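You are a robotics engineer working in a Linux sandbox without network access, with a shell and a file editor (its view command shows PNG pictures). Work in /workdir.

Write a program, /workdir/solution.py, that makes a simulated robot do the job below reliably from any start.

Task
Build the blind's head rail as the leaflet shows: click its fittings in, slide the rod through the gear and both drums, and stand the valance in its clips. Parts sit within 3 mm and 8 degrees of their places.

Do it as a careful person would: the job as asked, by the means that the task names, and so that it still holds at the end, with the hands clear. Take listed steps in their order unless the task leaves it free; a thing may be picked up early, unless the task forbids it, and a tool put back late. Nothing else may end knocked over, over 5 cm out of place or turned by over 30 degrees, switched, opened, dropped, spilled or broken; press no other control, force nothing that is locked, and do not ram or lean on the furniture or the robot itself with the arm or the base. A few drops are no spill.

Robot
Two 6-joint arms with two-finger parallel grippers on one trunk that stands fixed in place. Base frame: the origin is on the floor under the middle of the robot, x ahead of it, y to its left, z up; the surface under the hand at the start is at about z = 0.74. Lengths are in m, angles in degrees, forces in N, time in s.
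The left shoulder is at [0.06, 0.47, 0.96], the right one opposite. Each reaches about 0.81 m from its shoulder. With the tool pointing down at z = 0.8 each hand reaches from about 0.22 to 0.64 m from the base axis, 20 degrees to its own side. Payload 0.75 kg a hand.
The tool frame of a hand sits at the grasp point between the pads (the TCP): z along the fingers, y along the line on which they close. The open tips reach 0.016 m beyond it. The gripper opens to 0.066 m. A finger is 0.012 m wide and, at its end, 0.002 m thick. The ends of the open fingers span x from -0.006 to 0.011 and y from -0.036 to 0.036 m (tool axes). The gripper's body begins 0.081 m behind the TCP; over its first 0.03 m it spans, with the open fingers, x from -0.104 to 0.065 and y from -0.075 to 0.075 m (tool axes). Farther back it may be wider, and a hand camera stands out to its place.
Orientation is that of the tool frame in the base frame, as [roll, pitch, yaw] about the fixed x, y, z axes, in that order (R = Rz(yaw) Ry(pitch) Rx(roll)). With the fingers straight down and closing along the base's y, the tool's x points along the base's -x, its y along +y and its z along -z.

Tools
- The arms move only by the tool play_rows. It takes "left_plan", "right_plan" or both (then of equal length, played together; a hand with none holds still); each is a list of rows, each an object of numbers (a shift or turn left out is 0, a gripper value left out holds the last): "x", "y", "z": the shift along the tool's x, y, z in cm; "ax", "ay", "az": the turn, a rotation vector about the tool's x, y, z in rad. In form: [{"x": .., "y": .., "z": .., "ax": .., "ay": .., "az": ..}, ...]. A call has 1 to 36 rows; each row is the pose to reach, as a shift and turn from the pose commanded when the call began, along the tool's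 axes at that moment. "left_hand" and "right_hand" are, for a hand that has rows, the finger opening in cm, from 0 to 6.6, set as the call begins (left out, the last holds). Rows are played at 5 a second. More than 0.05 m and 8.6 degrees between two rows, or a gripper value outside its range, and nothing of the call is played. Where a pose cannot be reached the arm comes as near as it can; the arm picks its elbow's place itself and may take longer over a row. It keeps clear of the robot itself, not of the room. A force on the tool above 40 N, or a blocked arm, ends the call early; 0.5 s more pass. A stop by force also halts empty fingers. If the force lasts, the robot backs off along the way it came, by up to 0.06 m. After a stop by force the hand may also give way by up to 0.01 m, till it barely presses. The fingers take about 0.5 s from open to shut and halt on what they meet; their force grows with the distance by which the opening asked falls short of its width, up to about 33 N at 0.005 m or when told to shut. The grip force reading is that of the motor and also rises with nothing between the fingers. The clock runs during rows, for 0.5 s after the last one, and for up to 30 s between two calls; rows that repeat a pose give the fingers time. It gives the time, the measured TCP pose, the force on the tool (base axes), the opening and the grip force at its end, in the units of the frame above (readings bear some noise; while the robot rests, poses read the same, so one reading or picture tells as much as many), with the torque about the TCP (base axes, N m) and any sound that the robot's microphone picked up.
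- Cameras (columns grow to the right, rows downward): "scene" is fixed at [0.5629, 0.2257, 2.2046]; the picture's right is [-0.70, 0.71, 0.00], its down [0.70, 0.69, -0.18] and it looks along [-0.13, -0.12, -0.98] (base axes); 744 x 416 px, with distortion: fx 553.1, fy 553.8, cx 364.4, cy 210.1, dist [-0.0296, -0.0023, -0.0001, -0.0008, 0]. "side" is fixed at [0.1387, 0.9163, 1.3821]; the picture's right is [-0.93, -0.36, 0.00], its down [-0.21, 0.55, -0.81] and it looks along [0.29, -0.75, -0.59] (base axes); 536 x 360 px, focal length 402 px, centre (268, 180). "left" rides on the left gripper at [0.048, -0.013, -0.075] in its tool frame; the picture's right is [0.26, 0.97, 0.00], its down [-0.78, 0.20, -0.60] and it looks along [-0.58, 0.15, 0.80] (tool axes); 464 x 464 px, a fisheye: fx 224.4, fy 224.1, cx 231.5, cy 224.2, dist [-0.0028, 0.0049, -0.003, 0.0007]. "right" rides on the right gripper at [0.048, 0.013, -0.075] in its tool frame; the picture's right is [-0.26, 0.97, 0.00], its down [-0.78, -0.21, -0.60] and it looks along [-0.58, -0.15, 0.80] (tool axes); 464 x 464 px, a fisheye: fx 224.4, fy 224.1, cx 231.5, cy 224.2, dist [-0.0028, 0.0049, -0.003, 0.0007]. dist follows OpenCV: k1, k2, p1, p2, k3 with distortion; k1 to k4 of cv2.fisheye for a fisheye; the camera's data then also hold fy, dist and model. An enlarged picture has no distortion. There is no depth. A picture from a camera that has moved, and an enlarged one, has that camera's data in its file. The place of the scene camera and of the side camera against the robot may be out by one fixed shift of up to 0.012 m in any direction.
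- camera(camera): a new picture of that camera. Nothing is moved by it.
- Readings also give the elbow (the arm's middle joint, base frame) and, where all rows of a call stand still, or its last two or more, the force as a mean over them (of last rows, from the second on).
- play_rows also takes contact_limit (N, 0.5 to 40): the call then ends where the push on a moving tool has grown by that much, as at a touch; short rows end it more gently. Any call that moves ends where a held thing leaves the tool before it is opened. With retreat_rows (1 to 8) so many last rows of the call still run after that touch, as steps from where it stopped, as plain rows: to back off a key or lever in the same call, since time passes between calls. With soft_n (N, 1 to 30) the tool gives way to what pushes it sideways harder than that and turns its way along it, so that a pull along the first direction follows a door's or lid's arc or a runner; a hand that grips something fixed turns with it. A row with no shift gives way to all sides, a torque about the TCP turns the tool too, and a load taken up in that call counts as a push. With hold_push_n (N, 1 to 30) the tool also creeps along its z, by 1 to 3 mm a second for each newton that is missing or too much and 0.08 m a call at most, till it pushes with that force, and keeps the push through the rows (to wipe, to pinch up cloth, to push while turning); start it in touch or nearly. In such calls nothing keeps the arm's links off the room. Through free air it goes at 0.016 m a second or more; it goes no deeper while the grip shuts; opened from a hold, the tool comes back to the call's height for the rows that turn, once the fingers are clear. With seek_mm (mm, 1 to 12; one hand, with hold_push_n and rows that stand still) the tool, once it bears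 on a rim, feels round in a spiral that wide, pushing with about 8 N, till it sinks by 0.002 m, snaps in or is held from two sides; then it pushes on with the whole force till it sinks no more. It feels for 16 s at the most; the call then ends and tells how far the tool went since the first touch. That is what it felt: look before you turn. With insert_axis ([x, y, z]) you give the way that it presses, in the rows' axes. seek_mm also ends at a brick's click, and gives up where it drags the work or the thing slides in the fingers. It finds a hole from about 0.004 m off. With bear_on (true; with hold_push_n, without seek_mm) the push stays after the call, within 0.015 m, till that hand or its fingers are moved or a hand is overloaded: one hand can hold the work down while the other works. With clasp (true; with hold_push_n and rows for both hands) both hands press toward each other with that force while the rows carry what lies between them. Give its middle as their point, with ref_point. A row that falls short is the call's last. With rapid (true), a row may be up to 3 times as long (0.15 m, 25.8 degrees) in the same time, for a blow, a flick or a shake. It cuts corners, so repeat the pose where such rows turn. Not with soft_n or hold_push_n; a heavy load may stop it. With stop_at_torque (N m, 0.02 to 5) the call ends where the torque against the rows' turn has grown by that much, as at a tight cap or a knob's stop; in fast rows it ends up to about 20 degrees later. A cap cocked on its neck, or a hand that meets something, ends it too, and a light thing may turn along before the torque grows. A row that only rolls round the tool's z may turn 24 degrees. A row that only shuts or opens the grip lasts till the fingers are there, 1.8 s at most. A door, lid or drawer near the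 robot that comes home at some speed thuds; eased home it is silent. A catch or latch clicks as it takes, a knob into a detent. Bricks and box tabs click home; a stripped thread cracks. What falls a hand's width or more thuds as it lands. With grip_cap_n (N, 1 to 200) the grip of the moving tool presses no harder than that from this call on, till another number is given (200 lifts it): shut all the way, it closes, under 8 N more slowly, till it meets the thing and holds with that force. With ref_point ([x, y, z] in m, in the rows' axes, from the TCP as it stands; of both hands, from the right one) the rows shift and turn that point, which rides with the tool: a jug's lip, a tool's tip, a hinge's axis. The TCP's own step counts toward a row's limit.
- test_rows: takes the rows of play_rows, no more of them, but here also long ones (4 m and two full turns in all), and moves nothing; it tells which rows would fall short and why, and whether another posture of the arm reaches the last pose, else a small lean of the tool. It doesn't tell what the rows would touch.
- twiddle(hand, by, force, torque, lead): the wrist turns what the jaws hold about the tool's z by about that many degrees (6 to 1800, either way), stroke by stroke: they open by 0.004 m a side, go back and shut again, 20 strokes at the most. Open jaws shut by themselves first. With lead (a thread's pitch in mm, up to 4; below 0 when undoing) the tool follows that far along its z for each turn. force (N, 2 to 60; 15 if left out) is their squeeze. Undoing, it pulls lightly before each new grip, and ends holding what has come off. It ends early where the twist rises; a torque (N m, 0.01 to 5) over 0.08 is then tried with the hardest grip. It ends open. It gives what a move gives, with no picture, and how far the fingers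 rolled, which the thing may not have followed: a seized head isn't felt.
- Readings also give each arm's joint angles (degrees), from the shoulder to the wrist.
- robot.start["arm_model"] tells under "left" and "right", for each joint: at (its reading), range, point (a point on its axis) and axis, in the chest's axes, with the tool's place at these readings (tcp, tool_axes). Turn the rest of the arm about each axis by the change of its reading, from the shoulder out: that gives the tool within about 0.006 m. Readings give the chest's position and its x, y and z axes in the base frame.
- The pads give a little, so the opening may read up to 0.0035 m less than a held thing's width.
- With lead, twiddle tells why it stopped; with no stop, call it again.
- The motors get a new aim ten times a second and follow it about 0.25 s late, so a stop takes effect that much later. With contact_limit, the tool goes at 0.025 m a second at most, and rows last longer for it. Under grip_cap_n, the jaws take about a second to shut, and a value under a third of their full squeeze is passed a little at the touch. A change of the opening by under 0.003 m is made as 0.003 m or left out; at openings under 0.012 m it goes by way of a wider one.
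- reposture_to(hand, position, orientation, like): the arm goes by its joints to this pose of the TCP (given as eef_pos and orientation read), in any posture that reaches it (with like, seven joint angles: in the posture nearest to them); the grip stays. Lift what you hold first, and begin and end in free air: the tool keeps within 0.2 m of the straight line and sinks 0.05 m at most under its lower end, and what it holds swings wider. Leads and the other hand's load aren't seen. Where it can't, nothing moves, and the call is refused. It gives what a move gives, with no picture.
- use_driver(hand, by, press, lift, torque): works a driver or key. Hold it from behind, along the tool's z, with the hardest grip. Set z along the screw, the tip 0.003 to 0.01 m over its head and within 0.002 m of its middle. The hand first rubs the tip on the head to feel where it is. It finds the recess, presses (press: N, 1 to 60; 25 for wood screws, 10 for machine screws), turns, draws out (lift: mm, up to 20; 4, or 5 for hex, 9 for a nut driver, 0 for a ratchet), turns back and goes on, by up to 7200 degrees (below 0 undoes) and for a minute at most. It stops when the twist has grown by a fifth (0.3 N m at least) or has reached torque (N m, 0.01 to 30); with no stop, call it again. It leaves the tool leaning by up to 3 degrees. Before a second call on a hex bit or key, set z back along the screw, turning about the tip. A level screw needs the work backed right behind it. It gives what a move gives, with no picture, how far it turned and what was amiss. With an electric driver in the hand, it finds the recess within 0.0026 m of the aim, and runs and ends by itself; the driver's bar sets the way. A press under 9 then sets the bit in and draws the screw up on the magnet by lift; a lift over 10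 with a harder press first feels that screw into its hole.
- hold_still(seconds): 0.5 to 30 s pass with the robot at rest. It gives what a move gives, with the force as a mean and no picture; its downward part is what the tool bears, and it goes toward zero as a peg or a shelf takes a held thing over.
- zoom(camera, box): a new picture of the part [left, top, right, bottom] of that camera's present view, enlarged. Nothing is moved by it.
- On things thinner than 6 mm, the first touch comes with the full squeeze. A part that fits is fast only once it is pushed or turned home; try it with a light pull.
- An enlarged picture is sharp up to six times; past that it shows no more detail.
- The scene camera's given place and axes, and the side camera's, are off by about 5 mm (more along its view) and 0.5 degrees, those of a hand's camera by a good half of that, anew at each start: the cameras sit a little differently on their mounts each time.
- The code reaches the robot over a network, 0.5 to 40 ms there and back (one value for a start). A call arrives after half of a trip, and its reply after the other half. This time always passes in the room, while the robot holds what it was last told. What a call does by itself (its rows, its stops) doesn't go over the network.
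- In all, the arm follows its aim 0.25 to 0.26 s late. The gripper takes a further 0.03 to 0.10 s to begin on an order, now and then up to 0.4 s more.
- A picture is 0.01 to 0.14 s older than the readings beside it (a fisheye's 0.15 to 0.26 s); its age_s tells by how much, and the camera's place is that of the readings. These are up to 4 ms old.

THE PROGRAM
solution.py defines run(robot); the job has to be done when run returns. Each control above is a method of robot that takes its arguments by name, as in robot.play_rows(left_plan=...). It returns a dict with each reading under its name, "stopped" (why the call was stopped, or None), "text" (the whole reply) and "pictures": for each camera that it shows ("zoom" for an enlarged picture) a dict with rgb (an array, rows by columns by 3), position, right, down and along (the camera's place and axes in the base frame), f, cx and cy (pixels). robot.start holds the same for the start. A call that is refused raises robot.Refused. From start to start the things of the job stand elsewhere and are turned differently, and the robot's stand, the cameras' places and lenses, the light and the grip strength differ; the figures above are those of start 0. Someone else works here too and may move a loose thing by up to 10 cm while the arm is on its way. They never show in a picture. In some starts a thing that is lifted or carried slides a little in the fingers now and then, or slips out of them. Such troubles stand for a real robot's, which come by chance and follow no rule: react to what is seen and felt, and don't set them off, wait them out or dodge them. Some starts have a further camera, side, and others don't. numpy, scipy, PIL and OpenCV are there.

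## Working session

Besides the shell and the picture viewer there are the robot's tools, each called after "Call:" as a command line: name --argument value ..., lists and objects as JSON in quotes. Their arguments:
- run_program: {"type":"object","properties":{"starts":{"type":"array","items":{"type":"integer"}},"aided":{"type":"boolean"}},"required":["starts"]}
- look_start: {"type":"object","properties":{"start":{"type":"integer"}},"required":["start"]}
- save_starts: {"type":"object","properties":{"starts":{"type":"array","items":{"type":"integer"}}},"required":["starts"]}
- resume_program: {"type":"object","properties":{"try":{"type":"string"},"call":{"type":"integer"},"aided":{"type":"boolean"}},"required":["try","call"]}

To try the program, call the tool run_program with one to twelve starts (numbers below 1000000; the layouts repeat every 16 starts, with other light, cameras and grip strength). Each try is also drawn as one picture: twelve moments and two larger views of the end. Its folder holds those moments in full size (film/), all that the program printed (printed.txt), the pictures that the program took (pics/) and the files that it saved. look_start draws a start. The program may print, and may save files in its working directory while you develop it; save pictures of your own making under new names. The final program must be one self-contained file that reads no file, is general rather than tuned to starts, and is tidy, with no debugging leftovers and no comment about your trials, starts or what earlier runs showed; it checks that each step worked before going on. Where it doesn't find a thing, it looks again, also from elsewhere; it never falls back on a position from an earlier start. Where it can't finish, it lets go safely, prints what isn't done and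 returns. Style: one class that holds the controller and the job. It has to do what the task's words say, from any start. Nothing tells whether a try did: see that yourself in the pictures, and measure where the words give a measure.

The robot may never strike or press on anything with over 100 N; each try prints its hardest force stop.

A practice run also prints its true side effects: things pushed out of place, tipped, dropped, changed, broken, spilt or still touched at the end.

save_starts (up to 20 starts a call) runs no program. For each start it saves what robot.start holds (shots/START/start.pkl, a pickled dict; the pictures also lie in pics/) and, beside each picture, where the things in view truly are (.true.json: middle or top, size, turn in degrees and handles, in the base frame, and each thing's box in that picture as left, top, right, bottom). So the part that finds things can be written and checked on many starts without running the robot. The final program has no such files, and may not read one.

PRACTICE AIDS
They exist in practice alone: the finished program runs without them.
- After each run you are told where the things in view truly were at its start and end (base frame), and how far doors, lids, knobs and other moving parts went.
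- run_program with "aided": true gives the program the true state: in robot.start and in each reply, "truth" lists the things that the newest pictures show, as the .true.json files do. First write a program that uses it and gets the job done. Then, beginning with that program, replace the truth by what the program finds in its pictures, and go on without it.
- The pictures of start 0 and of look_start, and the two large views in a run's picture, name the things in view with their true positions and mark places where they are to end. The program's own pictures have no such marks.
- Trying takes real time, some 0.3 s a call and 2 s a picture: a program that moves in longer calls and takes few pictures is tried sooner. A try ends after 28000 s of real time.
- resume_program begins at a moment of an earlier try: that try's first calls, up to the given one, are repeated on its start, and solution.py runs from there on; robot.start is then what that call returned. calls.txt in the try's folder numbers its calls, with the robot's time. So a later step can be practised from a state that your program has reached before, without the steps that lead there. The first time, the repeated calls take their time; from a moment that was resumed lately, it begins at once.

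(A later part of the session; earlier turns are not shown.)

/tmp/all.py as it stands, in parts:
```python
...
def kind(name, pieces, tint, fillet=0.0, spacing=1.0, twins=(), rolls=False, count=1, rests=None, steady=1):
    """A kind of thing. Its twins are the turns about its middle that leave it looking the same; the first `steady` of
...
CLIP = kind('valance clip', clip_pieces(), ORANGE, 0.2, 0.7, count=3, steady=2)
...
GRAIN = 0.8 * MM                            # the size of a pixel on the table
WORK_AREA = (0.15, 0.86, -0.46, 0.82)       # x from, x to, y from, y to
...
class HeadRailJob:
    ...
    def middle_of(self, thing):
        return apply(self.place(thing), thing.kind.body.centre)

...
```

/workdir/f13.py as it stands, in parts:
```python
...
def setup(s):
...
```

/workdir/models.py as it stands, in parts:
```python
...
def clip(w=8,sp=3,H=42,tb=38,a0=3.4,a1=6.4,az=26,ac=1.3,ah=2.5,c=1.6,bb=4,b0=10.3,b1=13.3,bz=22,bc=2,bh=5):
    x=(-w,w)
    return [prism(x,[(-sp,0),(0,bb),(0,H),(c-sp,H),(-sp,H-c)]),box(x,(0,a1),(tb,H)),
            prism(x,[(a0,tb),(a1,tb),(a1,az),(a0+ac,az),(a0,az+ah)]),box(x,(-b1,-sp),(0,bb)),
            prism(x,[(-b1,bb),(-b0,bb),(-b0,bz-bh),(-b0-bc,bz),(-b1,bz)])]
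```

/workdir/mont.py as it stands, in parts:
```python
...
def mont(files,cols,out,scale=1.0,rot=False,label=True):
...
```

```bash
cd /workdir && cat src/r_job.py dbg.py x6.py mk.py
```

```text
    # ------------------------------------------------------------ lowering parts into the rail

    def seats(self, step):
        """The poses in the room that count as this step's seat."""
        return [self.place(self.rail) @ step.seat @ turn(X, roll) for roll in (range(-15, 16, 5) if step.kind.rolls else [0])]

    def offset(self, thing, seat):
        """How far the thing's middle is from this seat, in mm along the rail's axes."""
        centre = thing.kind.body.centre
        return (apply(self.relative(thing, self.rail), centre) - apply(seat, centre)) / MM

    def click_home(self, arm, thing):
        clicks = self.clicks
        for force in (22, 30, 36):
            if self.clicks == clicks:
                self.bear_down(arm, -force * Z, self.middle_of(thing))

    def insert(self, thing, leg, gates, clicks):
        """Lowers the held thing gate by gate. Where it catches, it is lifted, measured anew and tried again."""
        arm, seat, before = leg.arm, inverse(self.place(self.rail)) @ leg.frame, self.clicks

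        def goal(*place):
            return self.place(self.rail) @ shift(*place) @ seat @ inverse(thing.frame)

        def passes(height, aside, feel, last):
            self.glide(arm, goal(feel[0], feel[1] + aside, height + 5), 8 * MM, thing.frame[:3, 3])
            self.look(arm, [thing, self.rail], self.middle_of(thing) - 0.015 * Z)
            self.sink(arm, goal(feel[0], feel[1] + aside, -1 if last else height - 6), 3 * MM, thing.frame[:3, 3])
            reached = self.offset(thing, seat)[2]
            if not (last and clicks):
                return reached < (3 if last else height - 2.5)
            if reached < 6 and self.clicks == before:
                self.click_home(arm, thing)
            return self.clicks > before

        self.go_to(arm, goal(0, gates[0][1], 0))
        if not self.look(arm, [self.rail, thing])[0]:
            raise RuntimeError('the head rail is not where it was')
        for gate in gates:
            for feel in FEELERS:
                if passes(*gate, 1.2 * np.array(feel), gate is gates[-1]):
                    break
                self.loosen(self.rail, (0.5, 0.5, 0, 0, 0, 0.15))
                self.loosen(thing, (0.5, 0.1, 0.5, 0.3, 2, 0.3), TIP[:3, 3])
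            else:
                raise RuntimeError(f'the {thing.kind.name} does not go in')
        self.let_go(arm, leg.release)
        self.loosen(self.rail, (0.5, 0.5, 0, 0, 0, 0.15))
        self.restate(thing, self.rail, seat, (1, 0.5, 0.5, 1, 0.3, 0.2) if thing.kind.long else (1, 1, 1.5, 2, 2, 2))
        self.rise(arm)
        return self.look(arm, [thing, self.rail], None if thing.kind.long else self.middle_of(thing))[0]

    def choose(self, step):
        """The loose thing that is easiest to bring to this step's seat, and the first leg of its way."""
        loose = [thing for thing in self.things if thing.kind is step.kind and thing.step is None]
        for thing in loose:
            if thing.lost:
                self.search(thing)
        for _ in range(2):
            ways = [(thing, self.next_leg(thing, self.seats(step))) for thing in loose if not thing.lost]
            if any(leg for _, leg in ways):
                return min((way for way in ways if way[1]), key=lambda way: way[1].cost)
            for thing in loose:
                self.inspect(thing, self.middle_of(thing))
        raise RuntimeError(f'no way was found to bring {step.name} to its place')

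    def fit_part(self, step):
        thing, leg = self.choose(step)
        for _ in range(5):
            self.pick(thing, leg)
            leg = self.next_leg(thing, self.seats(step))
            if leg is None or leg.final:
                break
            self.put_down(thing, leg)
            leg = self.next_leg(thing, self.seats(step))
            if leg is None:
                break
        if leg is None or not leg.final:
            raise RuntimeError(f'no way was found to bring {step.name} to its place')
        shown = self.insert(thing, leg, step.gates, step.clicks)
        if not step.clicks:
            if not shown and not self.look(self.hover_over(self.middle_of(thing)), [thing, self.rail], self.middle_of(thing))[0]:
                thing.lost = True
            if thing.lost or np.linalg.norm(self.offset(thing, step.seat)) > 2.5:
                raise RuntimeError(f'{step.name} is not in its place')
        thing.step = step

    # ------------------------------------------------------------ the rod

    def rod_tip(self, rod):
        """How far along the rail the rod's front end is, in mm."""
        return apply(self.relative(rod, self.rail), ROD_TIP * MM * X)[0] / MM

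    def slide(self, arm, tip, feel=(0, 0), step=6 * MM):
        """Moves the held rod along the holes' axis until its front end is this far along the rail."""
        rod = arm.held
        roll = rotvec(self.relative(rod, self.rail)[:3, :3])[0] / DEG
        self.glide(arm, self.place(self.rail) @ shift(tip - ROD_TIP, feel[0], ROD_AXIS + feel[1]) @ turn(X, roll) @ inverse(rod.frame),
                   step, apply(rod.frame, ROD_TIP * MM * X))

    def watch_rod(self, arm):
        """Measures the held rod against the rail. The fingers hide its front end, so the other hand looks too."""
        rod, other = arm.held, self.arms[arm.side > 0]
        self.loosen(self.rail, (0.5, 1.5, 0, 0, 0, 0.15))
        self.loosen(rod, (0.3, 0.1, 0.3, 0.1, 0.3, 0.2), TIP[:3, 3])
        self.look(arm, [rod, self.rail])
        if not other.parked:
            self.look(other, [rod, self.rail], apply(self.place(rod), (0.15, 0, 0)))

    def thread(self, arm, until):
        """Slides the held rod on to there, with care at each hole on the way."""
        rod = arm.held
        for hole in HOLES:
            if self.rod_tip(rod) < hole + 6 and until > hole + 12:
                for feel in 2 * np.array(FEELERS):
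                    self.slide(arm, hole - 10)
                    self.watch_rod(arm)
                    for tip in (hole - 4, hole + 12):
                        self.slide(arm, tip, feel, 3 * MM)
                    self.watch_rod(arm)
                    if self.rod_tip(rod) > hole + 6:
                        break
                else:
                    raise RuntimeError('the tilt rod catches at a hole')
        self.slide(arm, until)
        self.watch_rod(arm)

    def stroke(self, arm, until):
        """Threads the held rod, and leaves it in the holes or draws it out of them again, whatever happens."""
        rod = arm.held
        try:
            self.thread(arm, until)
        finally:
            tip = self.rod_tip(rod)
            if self.holds(arm) and tip < HOLES[1] + 20:
                self.slide(arm, HOLES[0] - 15)
            elif tip > HOLES[0] + 15:
                self.let_go(arm, 0.02)
                self.restate(rod, self.rail, shift(tip - ROD_TIP, 0, ROD_AXIS), (1.5, 0.5, 0.5, 0, 0.3, 0.3))
                self.rise(arm)

    def start_rod(self, rod):
        """Takes the rod and pushes it in from the left until the fingers are at the gear."""
        if rod.lost:
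            self.search(rod)
        lined_up = self.place(self.rail) @ shift(HOLES[0] - 15 - ROD_TIP, 0, ROD_AXIS)
        leg = self.plan(rod, [lined_up @ turn(X, roll) for roll in range(-45, 46, 15)])
        if leg is None:
            raise RuntimeError('no way was found to bring the tilt rod to the gear')
        self.pick(rod, leg)
        arm, other = leg.arm, self.arms[leg.arm.side > 0]
        self.go_to(arm, leg.frame @ inverse(rod.frame))
        self.travel(other, self.joints_for(other, self.viewpoint(other, apply(self.place(self.rail), (-0.2, 0, 0)))))
        if not self.look(other, [self.rail, rod])[0]:
            raise RuntimeError('the head rail is not where it was')
        self.slide(arm, HOLES[0] - 15)
        self.stroke(arm, HOLES[0] - 20 + ROD_TIP - (inverse(rod.frame) @ TIP)[0, 3] / MM)

    def pull_rod(self, rod, until):
        """Takes the rod between the drums, or behind the gear if it isn't that far yet, and slides it on."""
        tip = self.rod_tip(rod)
        start, end = (-50, 40) if tip > -35 else (tip - 200, HOLES[0] - 20)
        length, rail = min(end - start, until - tip), self.place(self.rail)
        costs = [sum(self.posture_cost(arm, rail @ shift(x, 0, ROD_AXIS) @ ROD_PULLS) for x in (start, start + length)) for arm in self.arms]
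        side, way = np.unravel_index(np.argmin(costs), np.shape(costs))
        arm, grip = self.arms[side], shift(start, 0, ROD_AXIS) @ ROD_PULLS[way]
        self.go_to(arm, rail @ grip, 0.02)
        if not self.look(arm, [rod, self.rail]).all():
            raise RuntimeError('the tilt rod is not where it was')
        self.take_hold(arm, rod, self.place(self.rail) @ grip, 6 * MM)
        self.stroke(arm, min(self.rod_tip(rod) + length, until))

    def fit_rod(self, step):
        rod, home = self.thing_of(ROD), step.seat[0, 3] / MM + ROD_TIP
        if rod.parent is not self.rail:
            self.start_rod(rod)
        for _ in range(6):
            if self.rod_tip(rod) > home - 10:
                end = apply(self.place(rod), -ROD_TIP * MM * X)
                if self.look(self.hover_over(end), [rod, self.rail], end).all() and self.rod_tip(rod) > home - 1.5:
                    rod.step = step
                    return
            self.pull_rod(rod, home + 1.5)
        raise RuntimeError('the tilt rod does not go all the way in')

    # ------------------------------------------------------------ the whole job

    def prepare(self):
        for arm in self.arms:
            self.take_over(arm)
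        self.survey()
        if self.rail.lost:
            self.search(self.rail)
        self.table_marks = np.vstack([apply(frame, body.corners) for body, frame in self.obstacles()[:-1]])
        for arm in self.arms:
            self.calibrate(arm)

    def carry_out(self, step):
        """Does one step of the leaflet. After a trouble it tidies up, looks at the table afresh and tries again."""
        for tries_left in range(7, -1, -1):
            try:
                return self.fit_rod(step) if step.kind is ROD else self.fit_part(step)
            except (RuntimeError, self.robot.Refused) as trouble:
                print(f'While fitting {step.name}: {trouble}.')
                if not tries_left:
                    raise
            self.recover()
            if not any(thing.lost for thing in self.things if thing.kind is step.kind):
                self.survey()
import pickle,time,traceback,os,io,sys
np.set_printoptions(precision=1,suppress=True,linewidth=200)
KN={k.name:k for k in FITTINGS+[RAIL,BOARD,REST,LEAFLET,ROD,VALANCE]}
KN.update({s.name:s for s in STEPS})
class Proxy:
    def __init__(s,robot): s.r=robot; s.n=0; s.start=robot.start; s.Refused=robot.Refused; s.t=0; s.f=open('calls.log','w'); s.truth=None
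    def __getattr__(s,name):
        def call(**k):
            r=getattr(s.r,name)(**k); s.n+=1; s.t=r.get('time',s.t); s.truth=r.get('truth',s.truth)
            s.f.write(f'--- {s.n} {name}\n'+r['text']+'\n'); s.f.flush(); return r
        return call
def short(t): return t.kind.name.split()[-1][:4] if hasattr(t.kind,'name') else 'fing'
class J(HeadRailJob):
    save_pics=True
    def log(s,*a): s.lf.write(f'{s.robot.t:6.1f} c{s.robot.n} '+' '.join(str(x) for x in a)+'\n'); s.lf.flush()
    def __init__(s,robot):
        s.lf=open('log.txt','w'); s.npic=0; os.makedirs('ov',exist_ok=True); super().__init__(Proxy(robot))
    def read(s,reply):
        r=super().read(reply)
        for l in reply['text'].splitlines():
            if l.startswith('heard'): s.log('  SOUND',l)
        if reply.get('stopped'): s.log('STOP',reply['stopped'])
        return r
    def measure(s,picture,camera,things,*a,**k):
        before=[s.relative(t,camera) for t in things]; g=super().measure(picture,camera,things,*a,**k)
        if things and things[0].at is None: return g
        s.npic+=1; C=s.place(camera)
        s.log(f'  look{s.npic}',' '.join(f'{short(t)}{getattr(t,"found",0)*100:.0f}'+(f'{C[:3,:3]@gap(s.relative(t,camera),b)[:3]/MM}' if k<2 else '') for k,(t,b) in enumerate(zip(things,before))))
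        if s.save_pics:
            items=[(t.kind.body,s.relative(t,camera)) for t in things]+[(b,inverse(C)@f) for b,f in s.screens(camera,things)]
            im=(255*(np.clip(picture['rgb'][...,::-1],0,255)/255.)**0.75).astype(np.uint8); im=cv2.resize(im,None,fx=2,fy=2,interpolation=cv2.INTER_CUBIC)
            for k in range(len(things)):
                e=edge_samples(picture,items,k,4,1500)
                for u,v in (project(picture,apply(items[k][1],e.points))+0.5)*2-0.5: cv2.circle(im,(int(u*16),int(v*16)),14,[(0,255,0),(0,0,255),(255,0,255),(0,255,255),(255,255,0)][k%5],-1,cv2.LINE_AA,4)
            cv2.imwrite(f'ov/{s.npic:03d}.jpg',im)
        return g
    def err(s,arm,tool): return gap(s.place(arm)@TIP,tool@TIP)/DOUBT_UNITS
    def notice_shift(s,picture,camera,thing):
        b=thing.frame.copy(); super().notice_shift(picture,camera,thing)
        if not np.array_equal(b,thing.frame): s.log('  SHIFT',short(thing),'held' if thing.parent in s.arms else '',gap(thing.frame,b)/DOUBT_UNITS)
    def sink(s,arm,tool,*a,**k):
        n=s.robot.n; e=s.err(arm,tool); super().sink(arm,tool,*a,**k); s.log('  sink',s.robot.n-n,e[:3],'->',s.err(arm,tool),round(arm.drag[1]/DEG,2))
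    def set_fingers(s,arm,o): super().set_fingers(arm,o); s.log(f'  fingers {o/MM:.1f} -> {arm.width/MM:.1f}')
    def bear_down(s,arm,force,*a,**k):
        T=s.place(arm); r=super().bear_down(arm,force,*a,**k); s.log('  bear',force[2],s.err(arm,T)); return r
    def pick(s,thing,leg):
        s.log('PICK',short(thing),leg.arm.name,f'w{leg.width/MM:.0f} o{leg.opening/MM:.0f} legs{leg.legs} cost{leg.cost:.1f}',s.middle_of(thing)/MM,'z',(s.place(thing)@leg.grip)[:3,2]*10); super().pick(thing,leg)
        s.log('  in hand',gap(inverse(TIP)@thing.frame@leg.grip@TIP,np.eye(4))/DOUBT_UNITS)
    def put_down(s,thing,leg): s.log('PUT',short(thing),leg.frame[:3,3]/MM); super().put_down(thing,leg)
    def offset(s,thing,seat):
        r=super().offset(thing,seat); s.log('  offset',r,rotvec(s.relative(thing,s.rail)[:3,:3]@seat[:3,:3].T)/DEG); return r
    def insert(s,thing,leg,*a):
        s.log('INSERT',short(thing),f'release{leg.release/MM:.0f}','z',(leg.frame@inverse(thing.frame))[:3,2]*10); r=super().insert(thing,leg,*a); s.log('  seated',r,thing.frame[:3,3]/MM,rotvec(thing.frame[:3,:3])/DEG); return r
    def slide(s,arm,tip,*a):
        super().slide(arm,tip,*a); s.log('  slide',round(tip),apply(s.relative(arm.held,s.rail),ROD_TIP*MM*X)/MM,rotvec(s.relative(arm.held,s.rail)[:3,:3])/DEG)
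    def watch_rod(s,arm):
        super().watch_rod(arm); s.log('  watched',apply(s.relative(arm.held,s.rail),ROD_TIP*MM*X)/MM)
    def pull_rod(s,rod,until): s.log('PULL',round(s.rod_tip(rod),1)); super().pull_rod(rod,until)
    def survey(s):
        s.log('SURVEY'); super().survey(); s.log('  lost',[short(t) for t in s.things if t.lost])
    def take_note(s,thing,seen,camera):
        if s.robot.t>40: s.log('  NOTE',short(thing),s.middle_of(thing)/MM,'->',apply(seen.frame,seen.kind.body.centre)/MM,'up',seen.frame[2,:3],f'f{seen.found:.2f} c{seen.colour:.2f} m{seen.merit:.1f}')
        super().take_note(thing,seen,camera)
    def inspect(s,thing,spot):
        s.log('INSPECT',short(thing),spot/MM); r=super().inspect(thing,spot); s.log('  ->',r); return r
    def recover(s): s.log('TROUBLE',sys.exc_info()[1] or s.last); super().recover()
    def fit_part(s,step):
        try: return super().fit_part(step)
        except Exception as e: s.last=str(e); raise
    def fit_rod(s,step):
        try: return super().fit_rod(step)
        except Exception as e: s.last=str(e); raise
    def fit(s,picture,camera,things):
        s.nfit=getattr(s,'nfit',0)+1; return super().fit(picture,camera,things)
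    def snap(s,camera,box=None):
        p=super().snap(camera,box); os.makedirs('raw',exist_ok=True); cv2.imwrite(f'raw/{s.robot.n:04d}.png',p['rgb'][...,::-1])
        node=s.scene if camera=='scene' else s.arms[camera=='right'].camera
        if node is not s.scene:
            with open(f'raw/{s.robot.n:04d}.pkl','wb') as f: s.pickler(f).dump(dict({k:v for k,v in s.__dict__.items() if k not in('robot','lf','table_marks')},shot=({k:v for k,v in p.items() if k!='rgb'},node)))
        return p
    def pickler(s,f):
        for a in s.arms: a.lens=dict(a.lens,rgb=np.zeros(a.lens['rgb'].shape[:2]+(0,)))
        class P(pickle.Pickler):
            def persistent_id(p,o): return next((n for n,k in KN.items() if k is o),None) if isinstance(o,Record) else None
        return P(f)
    def checkpoint(s,name):
        with open(f'ck_{name}.pkl','wb') as f: s.pickler(f).dump({k:v for k,v in s.__dict__.items() if k not in('robot','lf')})
        s.log('CHECKPOINT',name,'rail',s.place(s.rail)[:3,3]/MM)
    def restore(s,fn):
        class U(pickle.Unpickler):
            def persistent_load(p,n): return KN[n]
        s.__dict__.update(U(open(fn,'rb')).load())
def run(robot):
    j=J(robot); t0=time.time()
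    try:
        j.prepare(); j.checkpoint('prep')
        for k,step in enumerate(STEPS): j.carry_out(step); j.checkpoint(f's{k}')
        for arm in j.arms: j.park(arm)
        j.log('DONE')
    except Exception: j.log(traceback.format_exc())
    j.log('real',time.time()-t0,'cpu',time.process_time())
import sys,glob
def source(extra=()): return ''.join(open(f).read() for f in sorted(glob.glob('/workdir/src/[a-y]_*.py')))+''.join('\n\n'+open(f).read() for f in extra)
if __name__=='__main__': open('/workdir/solution.py','w').write(source(sys.argv[1:]))
```

```bash
cd /workdir && cat f13.py g1.py h1.py h2.py mont.py; ls runs | tail -20; ls shots | head -40; ls start0/pics
```

```text
from f9 import *
class R: pass
def setup(s):
    L=LOG(s); r=R(); r.start=L['start']; j=HeadRailJob(r); j.things=[]; pic=scene_of(L); C=j.place(j.scene)
    fn=f'/tmp/found{s}.pkl'
    ALL={k.name:k for k in FITTINGS+[RAIL,BOARD,REST,LEAFLET,ROD,VALANCE]}
    if not os.path.exists(fn):
        known=[(PLATFORM,np.eye(4))]; big=find_things(pic,C,[RAIL,BOARD,REST],known); out=[(f.kind,f.frame,False) for f in big]
        for f in big:
            if f.kind is REST: out+=[(VALANCE,f.frame@shift(0,43.3,6),False),(ROD,f.frame@shift(0,0,19)@turn(X,30),False)]
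        for w in ([LEAFLET],[k for k in FITTINGS for _ in range(k.count)]):
            out+=[(f.kind,f.frame,f.leaning) for f in find_things(pic,C,w,known+[(k.body,F) for k,F,_ in out])]
        pickle.dump([(k.name,F,l) for k,F,l in out],open(fn,'wb'))
    for n,F,l in pickle.load(open(fn,'rb')):
        t=j.add_node(F,None,np.array((200,200,3,8,8,30) if l else (200,200,0.1,0.1,0.1,30)),kind=ALL[n],lost=False); j.things.append(t); j.sighted(t,j.scene,F,np.array((2,2,3,8,8,3) if l else (2,1,0.1,0.1,0.1,0.3) if t.kind.long else (0.7,0.7,0.1,0.1,0.1,2)))
    return L,j,pic
def anchor(j,pic,t):
    return
    back=inverse(j.place(j.scene)); items=[(t.kind.body,back@j.place(t))]+[(b,back@f) for b,f in j.screens(j.scene,[t])]
    rates=j.relative_rates(t,j.scene); 
    lean=j.covariance[t.at+2,t.at+2]>1e-6
    fit=fit_edges(pic,items,1,lying_spread(j.place(j.scene),None,1,2,*((1,3) if lean else ())),False)
    fit.rates=rates; fit.floor=np.repeat([0.4*MM,0.4*MM/t.kind.body.radius],3)**2; fit.step=gap(fit.frames[0],items[0][1])
    P=np.diag([1,1,0,0,0,1.]) if not lean else np.eye(6)
    j.learn(fit,[True])
if __name__=='__main__':
  for s in map(int,sys.argv[1:]):
    L,j,pic=setup(s)
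    for t in j.things: anchor(j,pic,t)
    t0=time.time(); ims=[]
    for h,q,T,p in L['views']:
        if p.get('model')!='fisheye': continue
        arm=j.arms[h=='right']; j.note_joints(arm,q); arm.width=0.066
        first=not hasattr(arm,'seen'); arm.seen=True
        fg=j.measure(p,arm.camera,j.fingers(arm))
        vis=sorted([(j.in_view(p,arm.camera,t),k) for k,t in enumerate(j.things)],reverse=True)
        ts=[j.things[k] for v,k in vis if v>80 and j.things[k].kind is not LEAFLET][:10]
        before=j.place(arm); g=j.measure(p,arm.camera,ts); d=gap(j.place(arm),before)
        print(s,h[0],fg*1,' '.join(f'{t.kind.name.split()[-1][:2]}{t.found*100:.0f}' for t in ts),'|',d[:3]/MM,d[3:]/DEG)
    print('time',round(time.time()-t0,1),[a.errors[:6]/DEG for a in j.arms],[np.sqrt(np.diag(j.covariance))[a.at:a.at+6]/DEG for a in j.arms])
    tr=[]
    for t in L['truth']:
        tr.append(min((apply(j.place(u),u.kind.body.centre)-t['centre'] for u in j.things if u.kind.name==t['name']),key=np.linalg.norm)/MM)
    tr=np.array(tr); print('truth miss',np.median(tr,0),np.median(np.abs(tr),0),np.abs(tr).max(0))
from f13 import *
def desc(j,t,p):
    if p is None: return 'NONE'
    T=j.place(t)@p.grip; U=p.frame@p.grip
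    return f"{p.arm.name[0]}{p.legs}:{p.cost:.1f}(w{p.width/MM:.0f},{np.arccos(-T[2,2])/DEG:.0f}>{np.arccos(-U[2,2])/DEG:.0f})"
for s in map(int,sys.argv[1:]):
    L,j,pic=setup(s); j.rail=[t for t in j.things if t.kind is RAIL][0]
    j.table_marks=np.vstack([apply(j.place(t),t.kind.body.corners) for t in j.things]); txt=[]; t0=time.time()
    for kind,seat,gates in BEFORE_ROD+AFTER_ROD:
        G=j.place(j.rail)@seat; c=[t for t in j.things if t.kind is kind and t.parent is None]
        if not c: continue
        c.sort(key=lambda t:-j.place(t)[1,3]); t=c[0]
        goals=[G@turn(X,a) for a in (range(-15,16,5) if kind.rolls else [0])]
        p=j.next_leg(t,goals); txt.append(kind.name.split()[-1][:3]+' '+desc(j,t,p))
        j.restate(t,j.rail,seat,np.ones(6))
    print(s,round(time.time()-t0),' '.join(txt),flush=True)
from f13 import *
for s in range(16,32):
    L,j,pic=setup(s); out=[]
    for k in (RAIL,REST,BOARD,LEAFLET):
        for t in j.things:
            if t.kind is k:
                F=j.place(t); out.append(f"{k.name[-5:]} ({F[0,3]:.3f},{F[1,3]:.3f}) {math.atan2(F[1,0],F[0,0])/DEG:.0f}")
    R=j.place([t for t in j.things if t.kind is RAIL][0])
    sh=np.array([.06,.47,0]); d=lambda p,sy=1:np.hypot(*(p[:2]-[.06,.47*sy]))
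    rod=j.place([t for t in j.things if t.kind is ROD][0]); val=j.place([t for t in j.things if t.kind is VALANCE][0])
    print(s,' '.join(out),'| rod d',np.array([d(apply(rod,(x,0,0))) for x in (-.17,0,.17)]),'val',np.array([d(apply(val,(x,0,0))) for x in (-.1,0,.1)]),'rail L',np.array([d(apply(R,(x,0,0))) for x in (-.39,-.21,0,.1)]),'R',np.array([d(apply(R,(x,0,0)),-1) for x in (0,.1,.21)]))
from f13 import *
stats=[]
for s in map(int,sys.argv[1:]):
    L,j,pic=setup(s); views=[]
    for h,q,T,p in L['views']:
        if p.get('model')!='fisheye': continue
        arm=j.arms[h=='right']; j.note_joints(arm,q); arm.width=0.066
        j.measure(p,arm.camera,j.fingers(arm))
        vis=sorted([(j.in_view(p,arm.camera,t),k) for k,t in enumerate(j.things)],reverse=True)
        ts=[j.things[k] for v,k in vis if v>80 and j.things[k].kind is not LEAFLET][:10]
        j.measure(p,arm.camera,ts); C=j.place(arm.camera)
        for t in ts:
            m=j.middle_of(t); d=m-C[:3,3]
            if t.kind.long or np.hypot(*d[:2])>0.5*-d[2] or getattr(t,'done',0): continue
            t.done=1; t0=time.time(); spot=m+np.array([0.03,-0.04,0]); r=0.15; t.lost=True
            view=overhead([(p,C)],(spot[0]-r,spot[0]+r,spot[1]-r,spot[1]+r))
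            res=find_things(view,camera_pose(view),[t.kind],j.screens(arm.camera)); t.lost=False
            if not res: print(s,t.kind.name,'NONE',round(t.found,2)); continue
            seen=res[0]; ang=min(np.linalg.norm(gap(seen.frame@tw,j.place(t))[3:]) for tw in t.kind.twins)/DEG
            e=np.linalg.norm(apply(seen.frame,t.kind.body.centre)-m)/MM
            stats.append((e<2 and (ang<6 or t.kind is DRUM)))
            if not stats[-1] or seen.merit<2: print(s,t.kind.name,f'prior found {t.found:.2f} e {e:.1f} ang {ang:.0f} found {seen.found:.2f} col {seen.colour:.2f} merit {seen.merit:.1f} lean {seen.leaning} t {time.time()-t0:.1f}')
print(np.mean(stats),len(stats))
import sys,cv2,numpy as np,glob
def mont(files,cols,out,scale=1.0,rot=False,label=True):
    ims=[]
    for f in files:
        im=cv2.imread(f) if isinstance(f,str) else f
        if rot: im=cv2.rotate(im,cv2.ROTATE_180)
        if scale!=1: im=cv2.resize(im,None,fx=scale,fy=scale,interpolation=cv2.INTER_CUBIC if scale>1 else cv2.INTER_AREA)
        im=im.copy()
        if label and isinstance(f,str): cv2.putText(im,f.split('/')[-1][:-4],(3,14),0,0.5,(0,255,255),1)
        ims.append(im)
    H=max(i.shape[0] for i in ims); W=max(i.shape[1] for i in ims)
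    rows=(len(ims)+cols-1)//cols
    g=np.zeros((rows*H,cols*W,3),np.uint8)
    for k,i in enumerate(ims): g[k//cols*H:k//cols*H+i.shape[0],k%cols*W:k%cols*W+i.shape[1]]=i
    cv2.imwrite(out,g)
if __name__=='__main__':
    mont(sys.argv[4:],int(sys.argv[1]),'v/m.png',float(sys.argv[2]),sys.argv[3]=='r')
017_start28
017_start29
017_start30
017_start31
018_start24
018_start25
019_start24
020_start24
021_start24
021_start25
021_start29
022_start25
023_start37
023_start39
023_start40
023_start41
023_start44
023_start45
023_start46
023_start47
0
1
10
11
12
13
14
15
2
3
4
5
6
7
8
9
000_left.json
000_left.png
000_right.json
000_right.png
000_scene.json
000_scene.png
000_side.json
000_side.png
```

View /workdir/start0/pics/000_side.png

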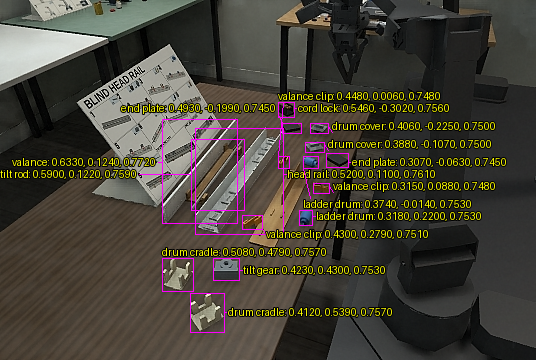

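```bash
cd /workdir && cat f9.py | head -40; python3 mk.py dbg.py x6.py; python3 h1.py; ls runs/017_start16 | head -20
```

```text
from f1 import *
KINDS={k.name:k for k in FITTINGS+[RAIL,ROD,VALANCE]}
def scene_of(L): return overhead([(p,camera_pose(p)) for p in [L['scene']]+L['tiles']],WORK_AREA)
if __name__=='__main__':
    out={}
    for s in range(16,32):
        L=LOG(s); t0=time.time(); pic=scene_of(L); C=camera_pose(pic); t1=time.time(); res=[]
        for t in L['truth']:
            k=KINDS[t['name']]
            if k in (ROD,VALANCE): continue
            rests=k.rests[:1] if k is not CLIP else k.rests[1:3]
            yaws=range(0,360,10) if k is not RAIL else np.arange(-100,-80,1)
            m=outline_matches(pic,C,k.body,[pose([*t['centre'][:2],TABLE])@turn(Z,y)@r for r in rests for y in yaws],0.025,2)
            fs=[fit_edges(pic,[(k.body,inverse(C)@f)],1,lying_spread(C,f,2,5),False) for _,f in m[:3]]
            fs=[f for f in fs if f is not None]
            if not fs: continue
            f=max(fs,key=lambda f:f.found[0]); res.append((k.name,C@f.frames[0],f.found[0],m[0][0],t))
        print(s,round(t1-t0,1),round(time.time()-t1,1),' '.join(f'{n.split()[1][:4]}:{f:.2f}/{m:.2f}' for n,_,f,m,_ in res))
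        out[s]=res
        cv2.imwrite(f'v/det{s}.png',overlay(pic,[(KINDS[n].body,inverse(C)@F) for n,F,*_ in res],scale=1))
    pickle.dump(out,open('det.pkl','wb'))
16  rail (0.512,0.099) -90 rest (0.581,0.111) -87 board (0.380,0.175) -90 aflet (0.685,0.080) -86 | rod d [0.55 0.63 0.75] val [0.62 0.67 0.73] rail L [0.45 0.48 0.58 0.65] R [0.73 0.65 0.58]
17  rail (0.438,0.083) -91 rest (0.499,0.121) -90 board (0.287,0.183) -90 aflet (0.625,0.113) -85 | rod d [0.48 0.56 0.68] val [0.54 0.6  0.66] rail L [0.38 0.42 0.54 0.62] R [0.67 0.59 0.51]
18  rail (0.522,0.252) -90 rest (0.599,0.237) -88 board (0.404,0.337) -88 aflet (0.709,0.127) -84 | rod d [0.54 0.59 0.68] val [0.59 0.63 0.67] rail L [0.49 0.46 0.51 0.56] R [0.86 0.77 0.69]
19  rail (0.432,0.055) -90 rest (0.490,0.055) -89 board (0.291,0.124) -90 aflet (0.628,0.142) -86 | rod d [0.49 0.6  0.73] val [0.57 0.63 0.7 ] rail L [0.37 0.42 0.56 0.64] R [0.64 0.56 0.49]
20  rail (0.516,0.160) -90 rest (0.585,0.171) -89 board (0.376,0.230) -90 aflet (0.702,0.075) -84 | rod d [0.54 0.6  0.71] val [0.6  0.64 0.7 ] rail L [0.46 0.47 0.55 0.61] R [0.78 0.7  0.62]
21  rail (0.414,0.257) -91 rest (0.486,0.151) -88 board (0.316,0.268) -87 aflet (0.600,0.172) -84 | rod d [0.45 0.53 0.65] val [0.51 0.57 0.63] rail L [0.4  0.36 0.41 0.47] R [0.81 0.72 0.63]
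22  rail (0.509,0.062) -89 rest (0.578,0.137) -92 board (0.368,0.131) -90 aflet (0.729,0.109) -93 | rod d [0.55 0.62 0.72] val [0.61 0.65 0.71] rail L [0.45 0.49 0.61 0.68] R [0.7  0.62 0.55]
23  rail (0.411,0.249) -93 rest (0.483,0.247) -90 board (0.273,0.318) -90 aflet (0.634,0.320) -95 | rod d [0.43 0.48 0.58] val [0.48 0.52 0.57] rail L [0.41 0.36 0.41 0.47] R [0.8  0.71 0.61]
24  rail (0.447,0.114) -90 rest (0.551,0.131) -80 board (0.340,0.183) -84 aflet (0.686,0.022) -89 | rod d [0.49 0.6  0.73] val [0.57 0.63 0.7 ] rail L [0.39 0.41 0.53 0.6 ] R [0.7  0.62 0.54]
25  rail (0.433,0.112) -90 rest (0.508,0.161) -90 board (0.294,0.182) -90 aflet (0.615,0.146) -97 | rod d [0.47 0.54 0.66] val [0.53 0.58 0.64] rail L [0.37 0.4  0.52 0.59] R [0.69 0.61 0.53]
26  rail (0.535,0.076) -91 rest (0.596,0.121) -90 board (0.383,0.192) -90 aflet (0.733,0.095) -92 | rod d [0.57 0.64 0.75] val [0.63 0.68 0.73] rail L [0.48 0.51 0.62 0.68] R [0.72 0.65 0.58]
27  rail (0.528,0.063) -90 rest (0.602,0.117) -90 board (0.388,0.133) -90 aflet (0.751,-0.009) -96 | rod d [0.57 0.65 0.75] val [0.64 0.68 0.74] rail L [0.47 0.51 0.62 0.69] R [0.71 0.64 0.57]
28  rail (0.474,0.158) -90 rest (0.557,0.203) -80 board (0.336,0.227) -90 aflet (0.693,0.180) -87 | rod d [0.48 0.56 0.68] val [0.55 0.6  0.66] rail L [0.42 0.43 0.52 0.58] R [0.75 0.67 0.59]
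29  rail (0.487,0.197) -90 rest (0.555,0.154) -91 board (0.334,0.229) -90 aflet (0.698,0.250) -92 | rod d [0.52 0.59 0.69] val [0.58 0.62 0.68] rail L [0.44 0.43 0.51 0.57] R [0.79 0.71 0.62]
30  rail (0.437,0.113) -90 rest (0.518,0.129) -96 board (0.299,0.183) -90 aflet (0.630,0.183) -96 | rod d [0.51 0.57 0.67] val [0.57 0.61 0.66] rail L [0.38 0.41 0.52 0.59] R [0.69 0.61 0.53]
31  rail (0.427,0.117) -90 rest (0.507,0.229) -84 board (0.270,0.186) -89 aflet (0.632,0.083) -89 | rod d [0.44 0.51 0.62] val [0.5  0.54 0.6 ] rail L [0.37 0.39 0.51 0.58] R [0.69 0.61 0.53]ls: cannot access 'runs/017_start16': No such file or directory
```

```bash
cd /workdir && cat f1.py | head -40; cat > i1.py <<'E'
from f13 import *
from mont import mont
ims=[]
for s in map(int,sys.argv[1:]):
    L,j,pic=setup(s); im=np.clip(pic['rgb'][...,::-1],0,255); im=(255*(im/im.max())**0.7).astype(np.uint8).copy()
    px=lambda p:(int((WORK_AREA[3]-p[1])/GRAIN),int((WORK_AREA[1]-p[0])/GRAIN))
    for sy in (.47,-.47):
        for r in (0.6,0.72): cv2.circle(im,px((.06,sy)),int(r/GRAIN),(0,255,255),2)
    for t in j.things:
        if not t.kind.long: cv2.circle(im,px(j.middle_of(t)),40,(0,0,255) if t.kind is CLIP else (0,255,0),2)
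    cv2.putText(im,str(s),(10,60),0,2,(255,255,255),4)
    ims.append(im)
mont(ims,2,'v/m.png',0.5)
E
python3 i1.py 16 17 18 19 22 23
```

```text
from dev import *
def LOG(s):
    return pickle.load(open(glob.glob(f'runs/01[67]_start{s}/log.pkl')[0],'rb'))
def topdown(L,res=0.0008,z=0.745,xr=(0.12,0.85),yr=(-0.42,0.8)):
    xs=np.arange(xr[1],xr[0],-res); ys=np.arange(yr[1],yr[0],-res)
    Yg,Xg=np.meshgrid(ys,xs); P=np.stack([Xg,Yg,np.full_like(Xg,z)],-1)
    acc=np.zeros(Xg.shape+(3,),np.float32); ws=np.zeros(Xg.shape,np.float32)
    for p,wt0 in [(L['scene'],1e-6)]+[(t,1) for t in L['tiles']]:
        uv=project(p,apply(inverse(camera_pose(p)),P)).astype(np.float32); h,w=p['rgb'].shape[:2]
        wt=wt0*np.clip(np.minimum(np.minimum(uv[...,0],w-1-uv[...,0]),np.minimum(uv[...,1],h-1-uv[...,1])),0,30)
        acc+=cv2.remap(p['rgb'],uv[...,0],uv[...,1],cv2.INTER_LINEAR)*wt[...,None]; ws+=wt
    return (acc/(ws[...,None]+1e-12)).clip(0,255).astype(np.uint8),xs,ys
if __name__=='__main__':
    for s in range(16,32):
        L=LOG(s); im,xs,ys=topdown(L); cv2.imwrite(f'v/top{s}.png',im[...,::-1]); print(s,len(L['tiles']),L['tiles'][0]['rgb'].shape,L['scene']['position'],L['scene']['along'],'side' in L['start']['pictures'])
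```

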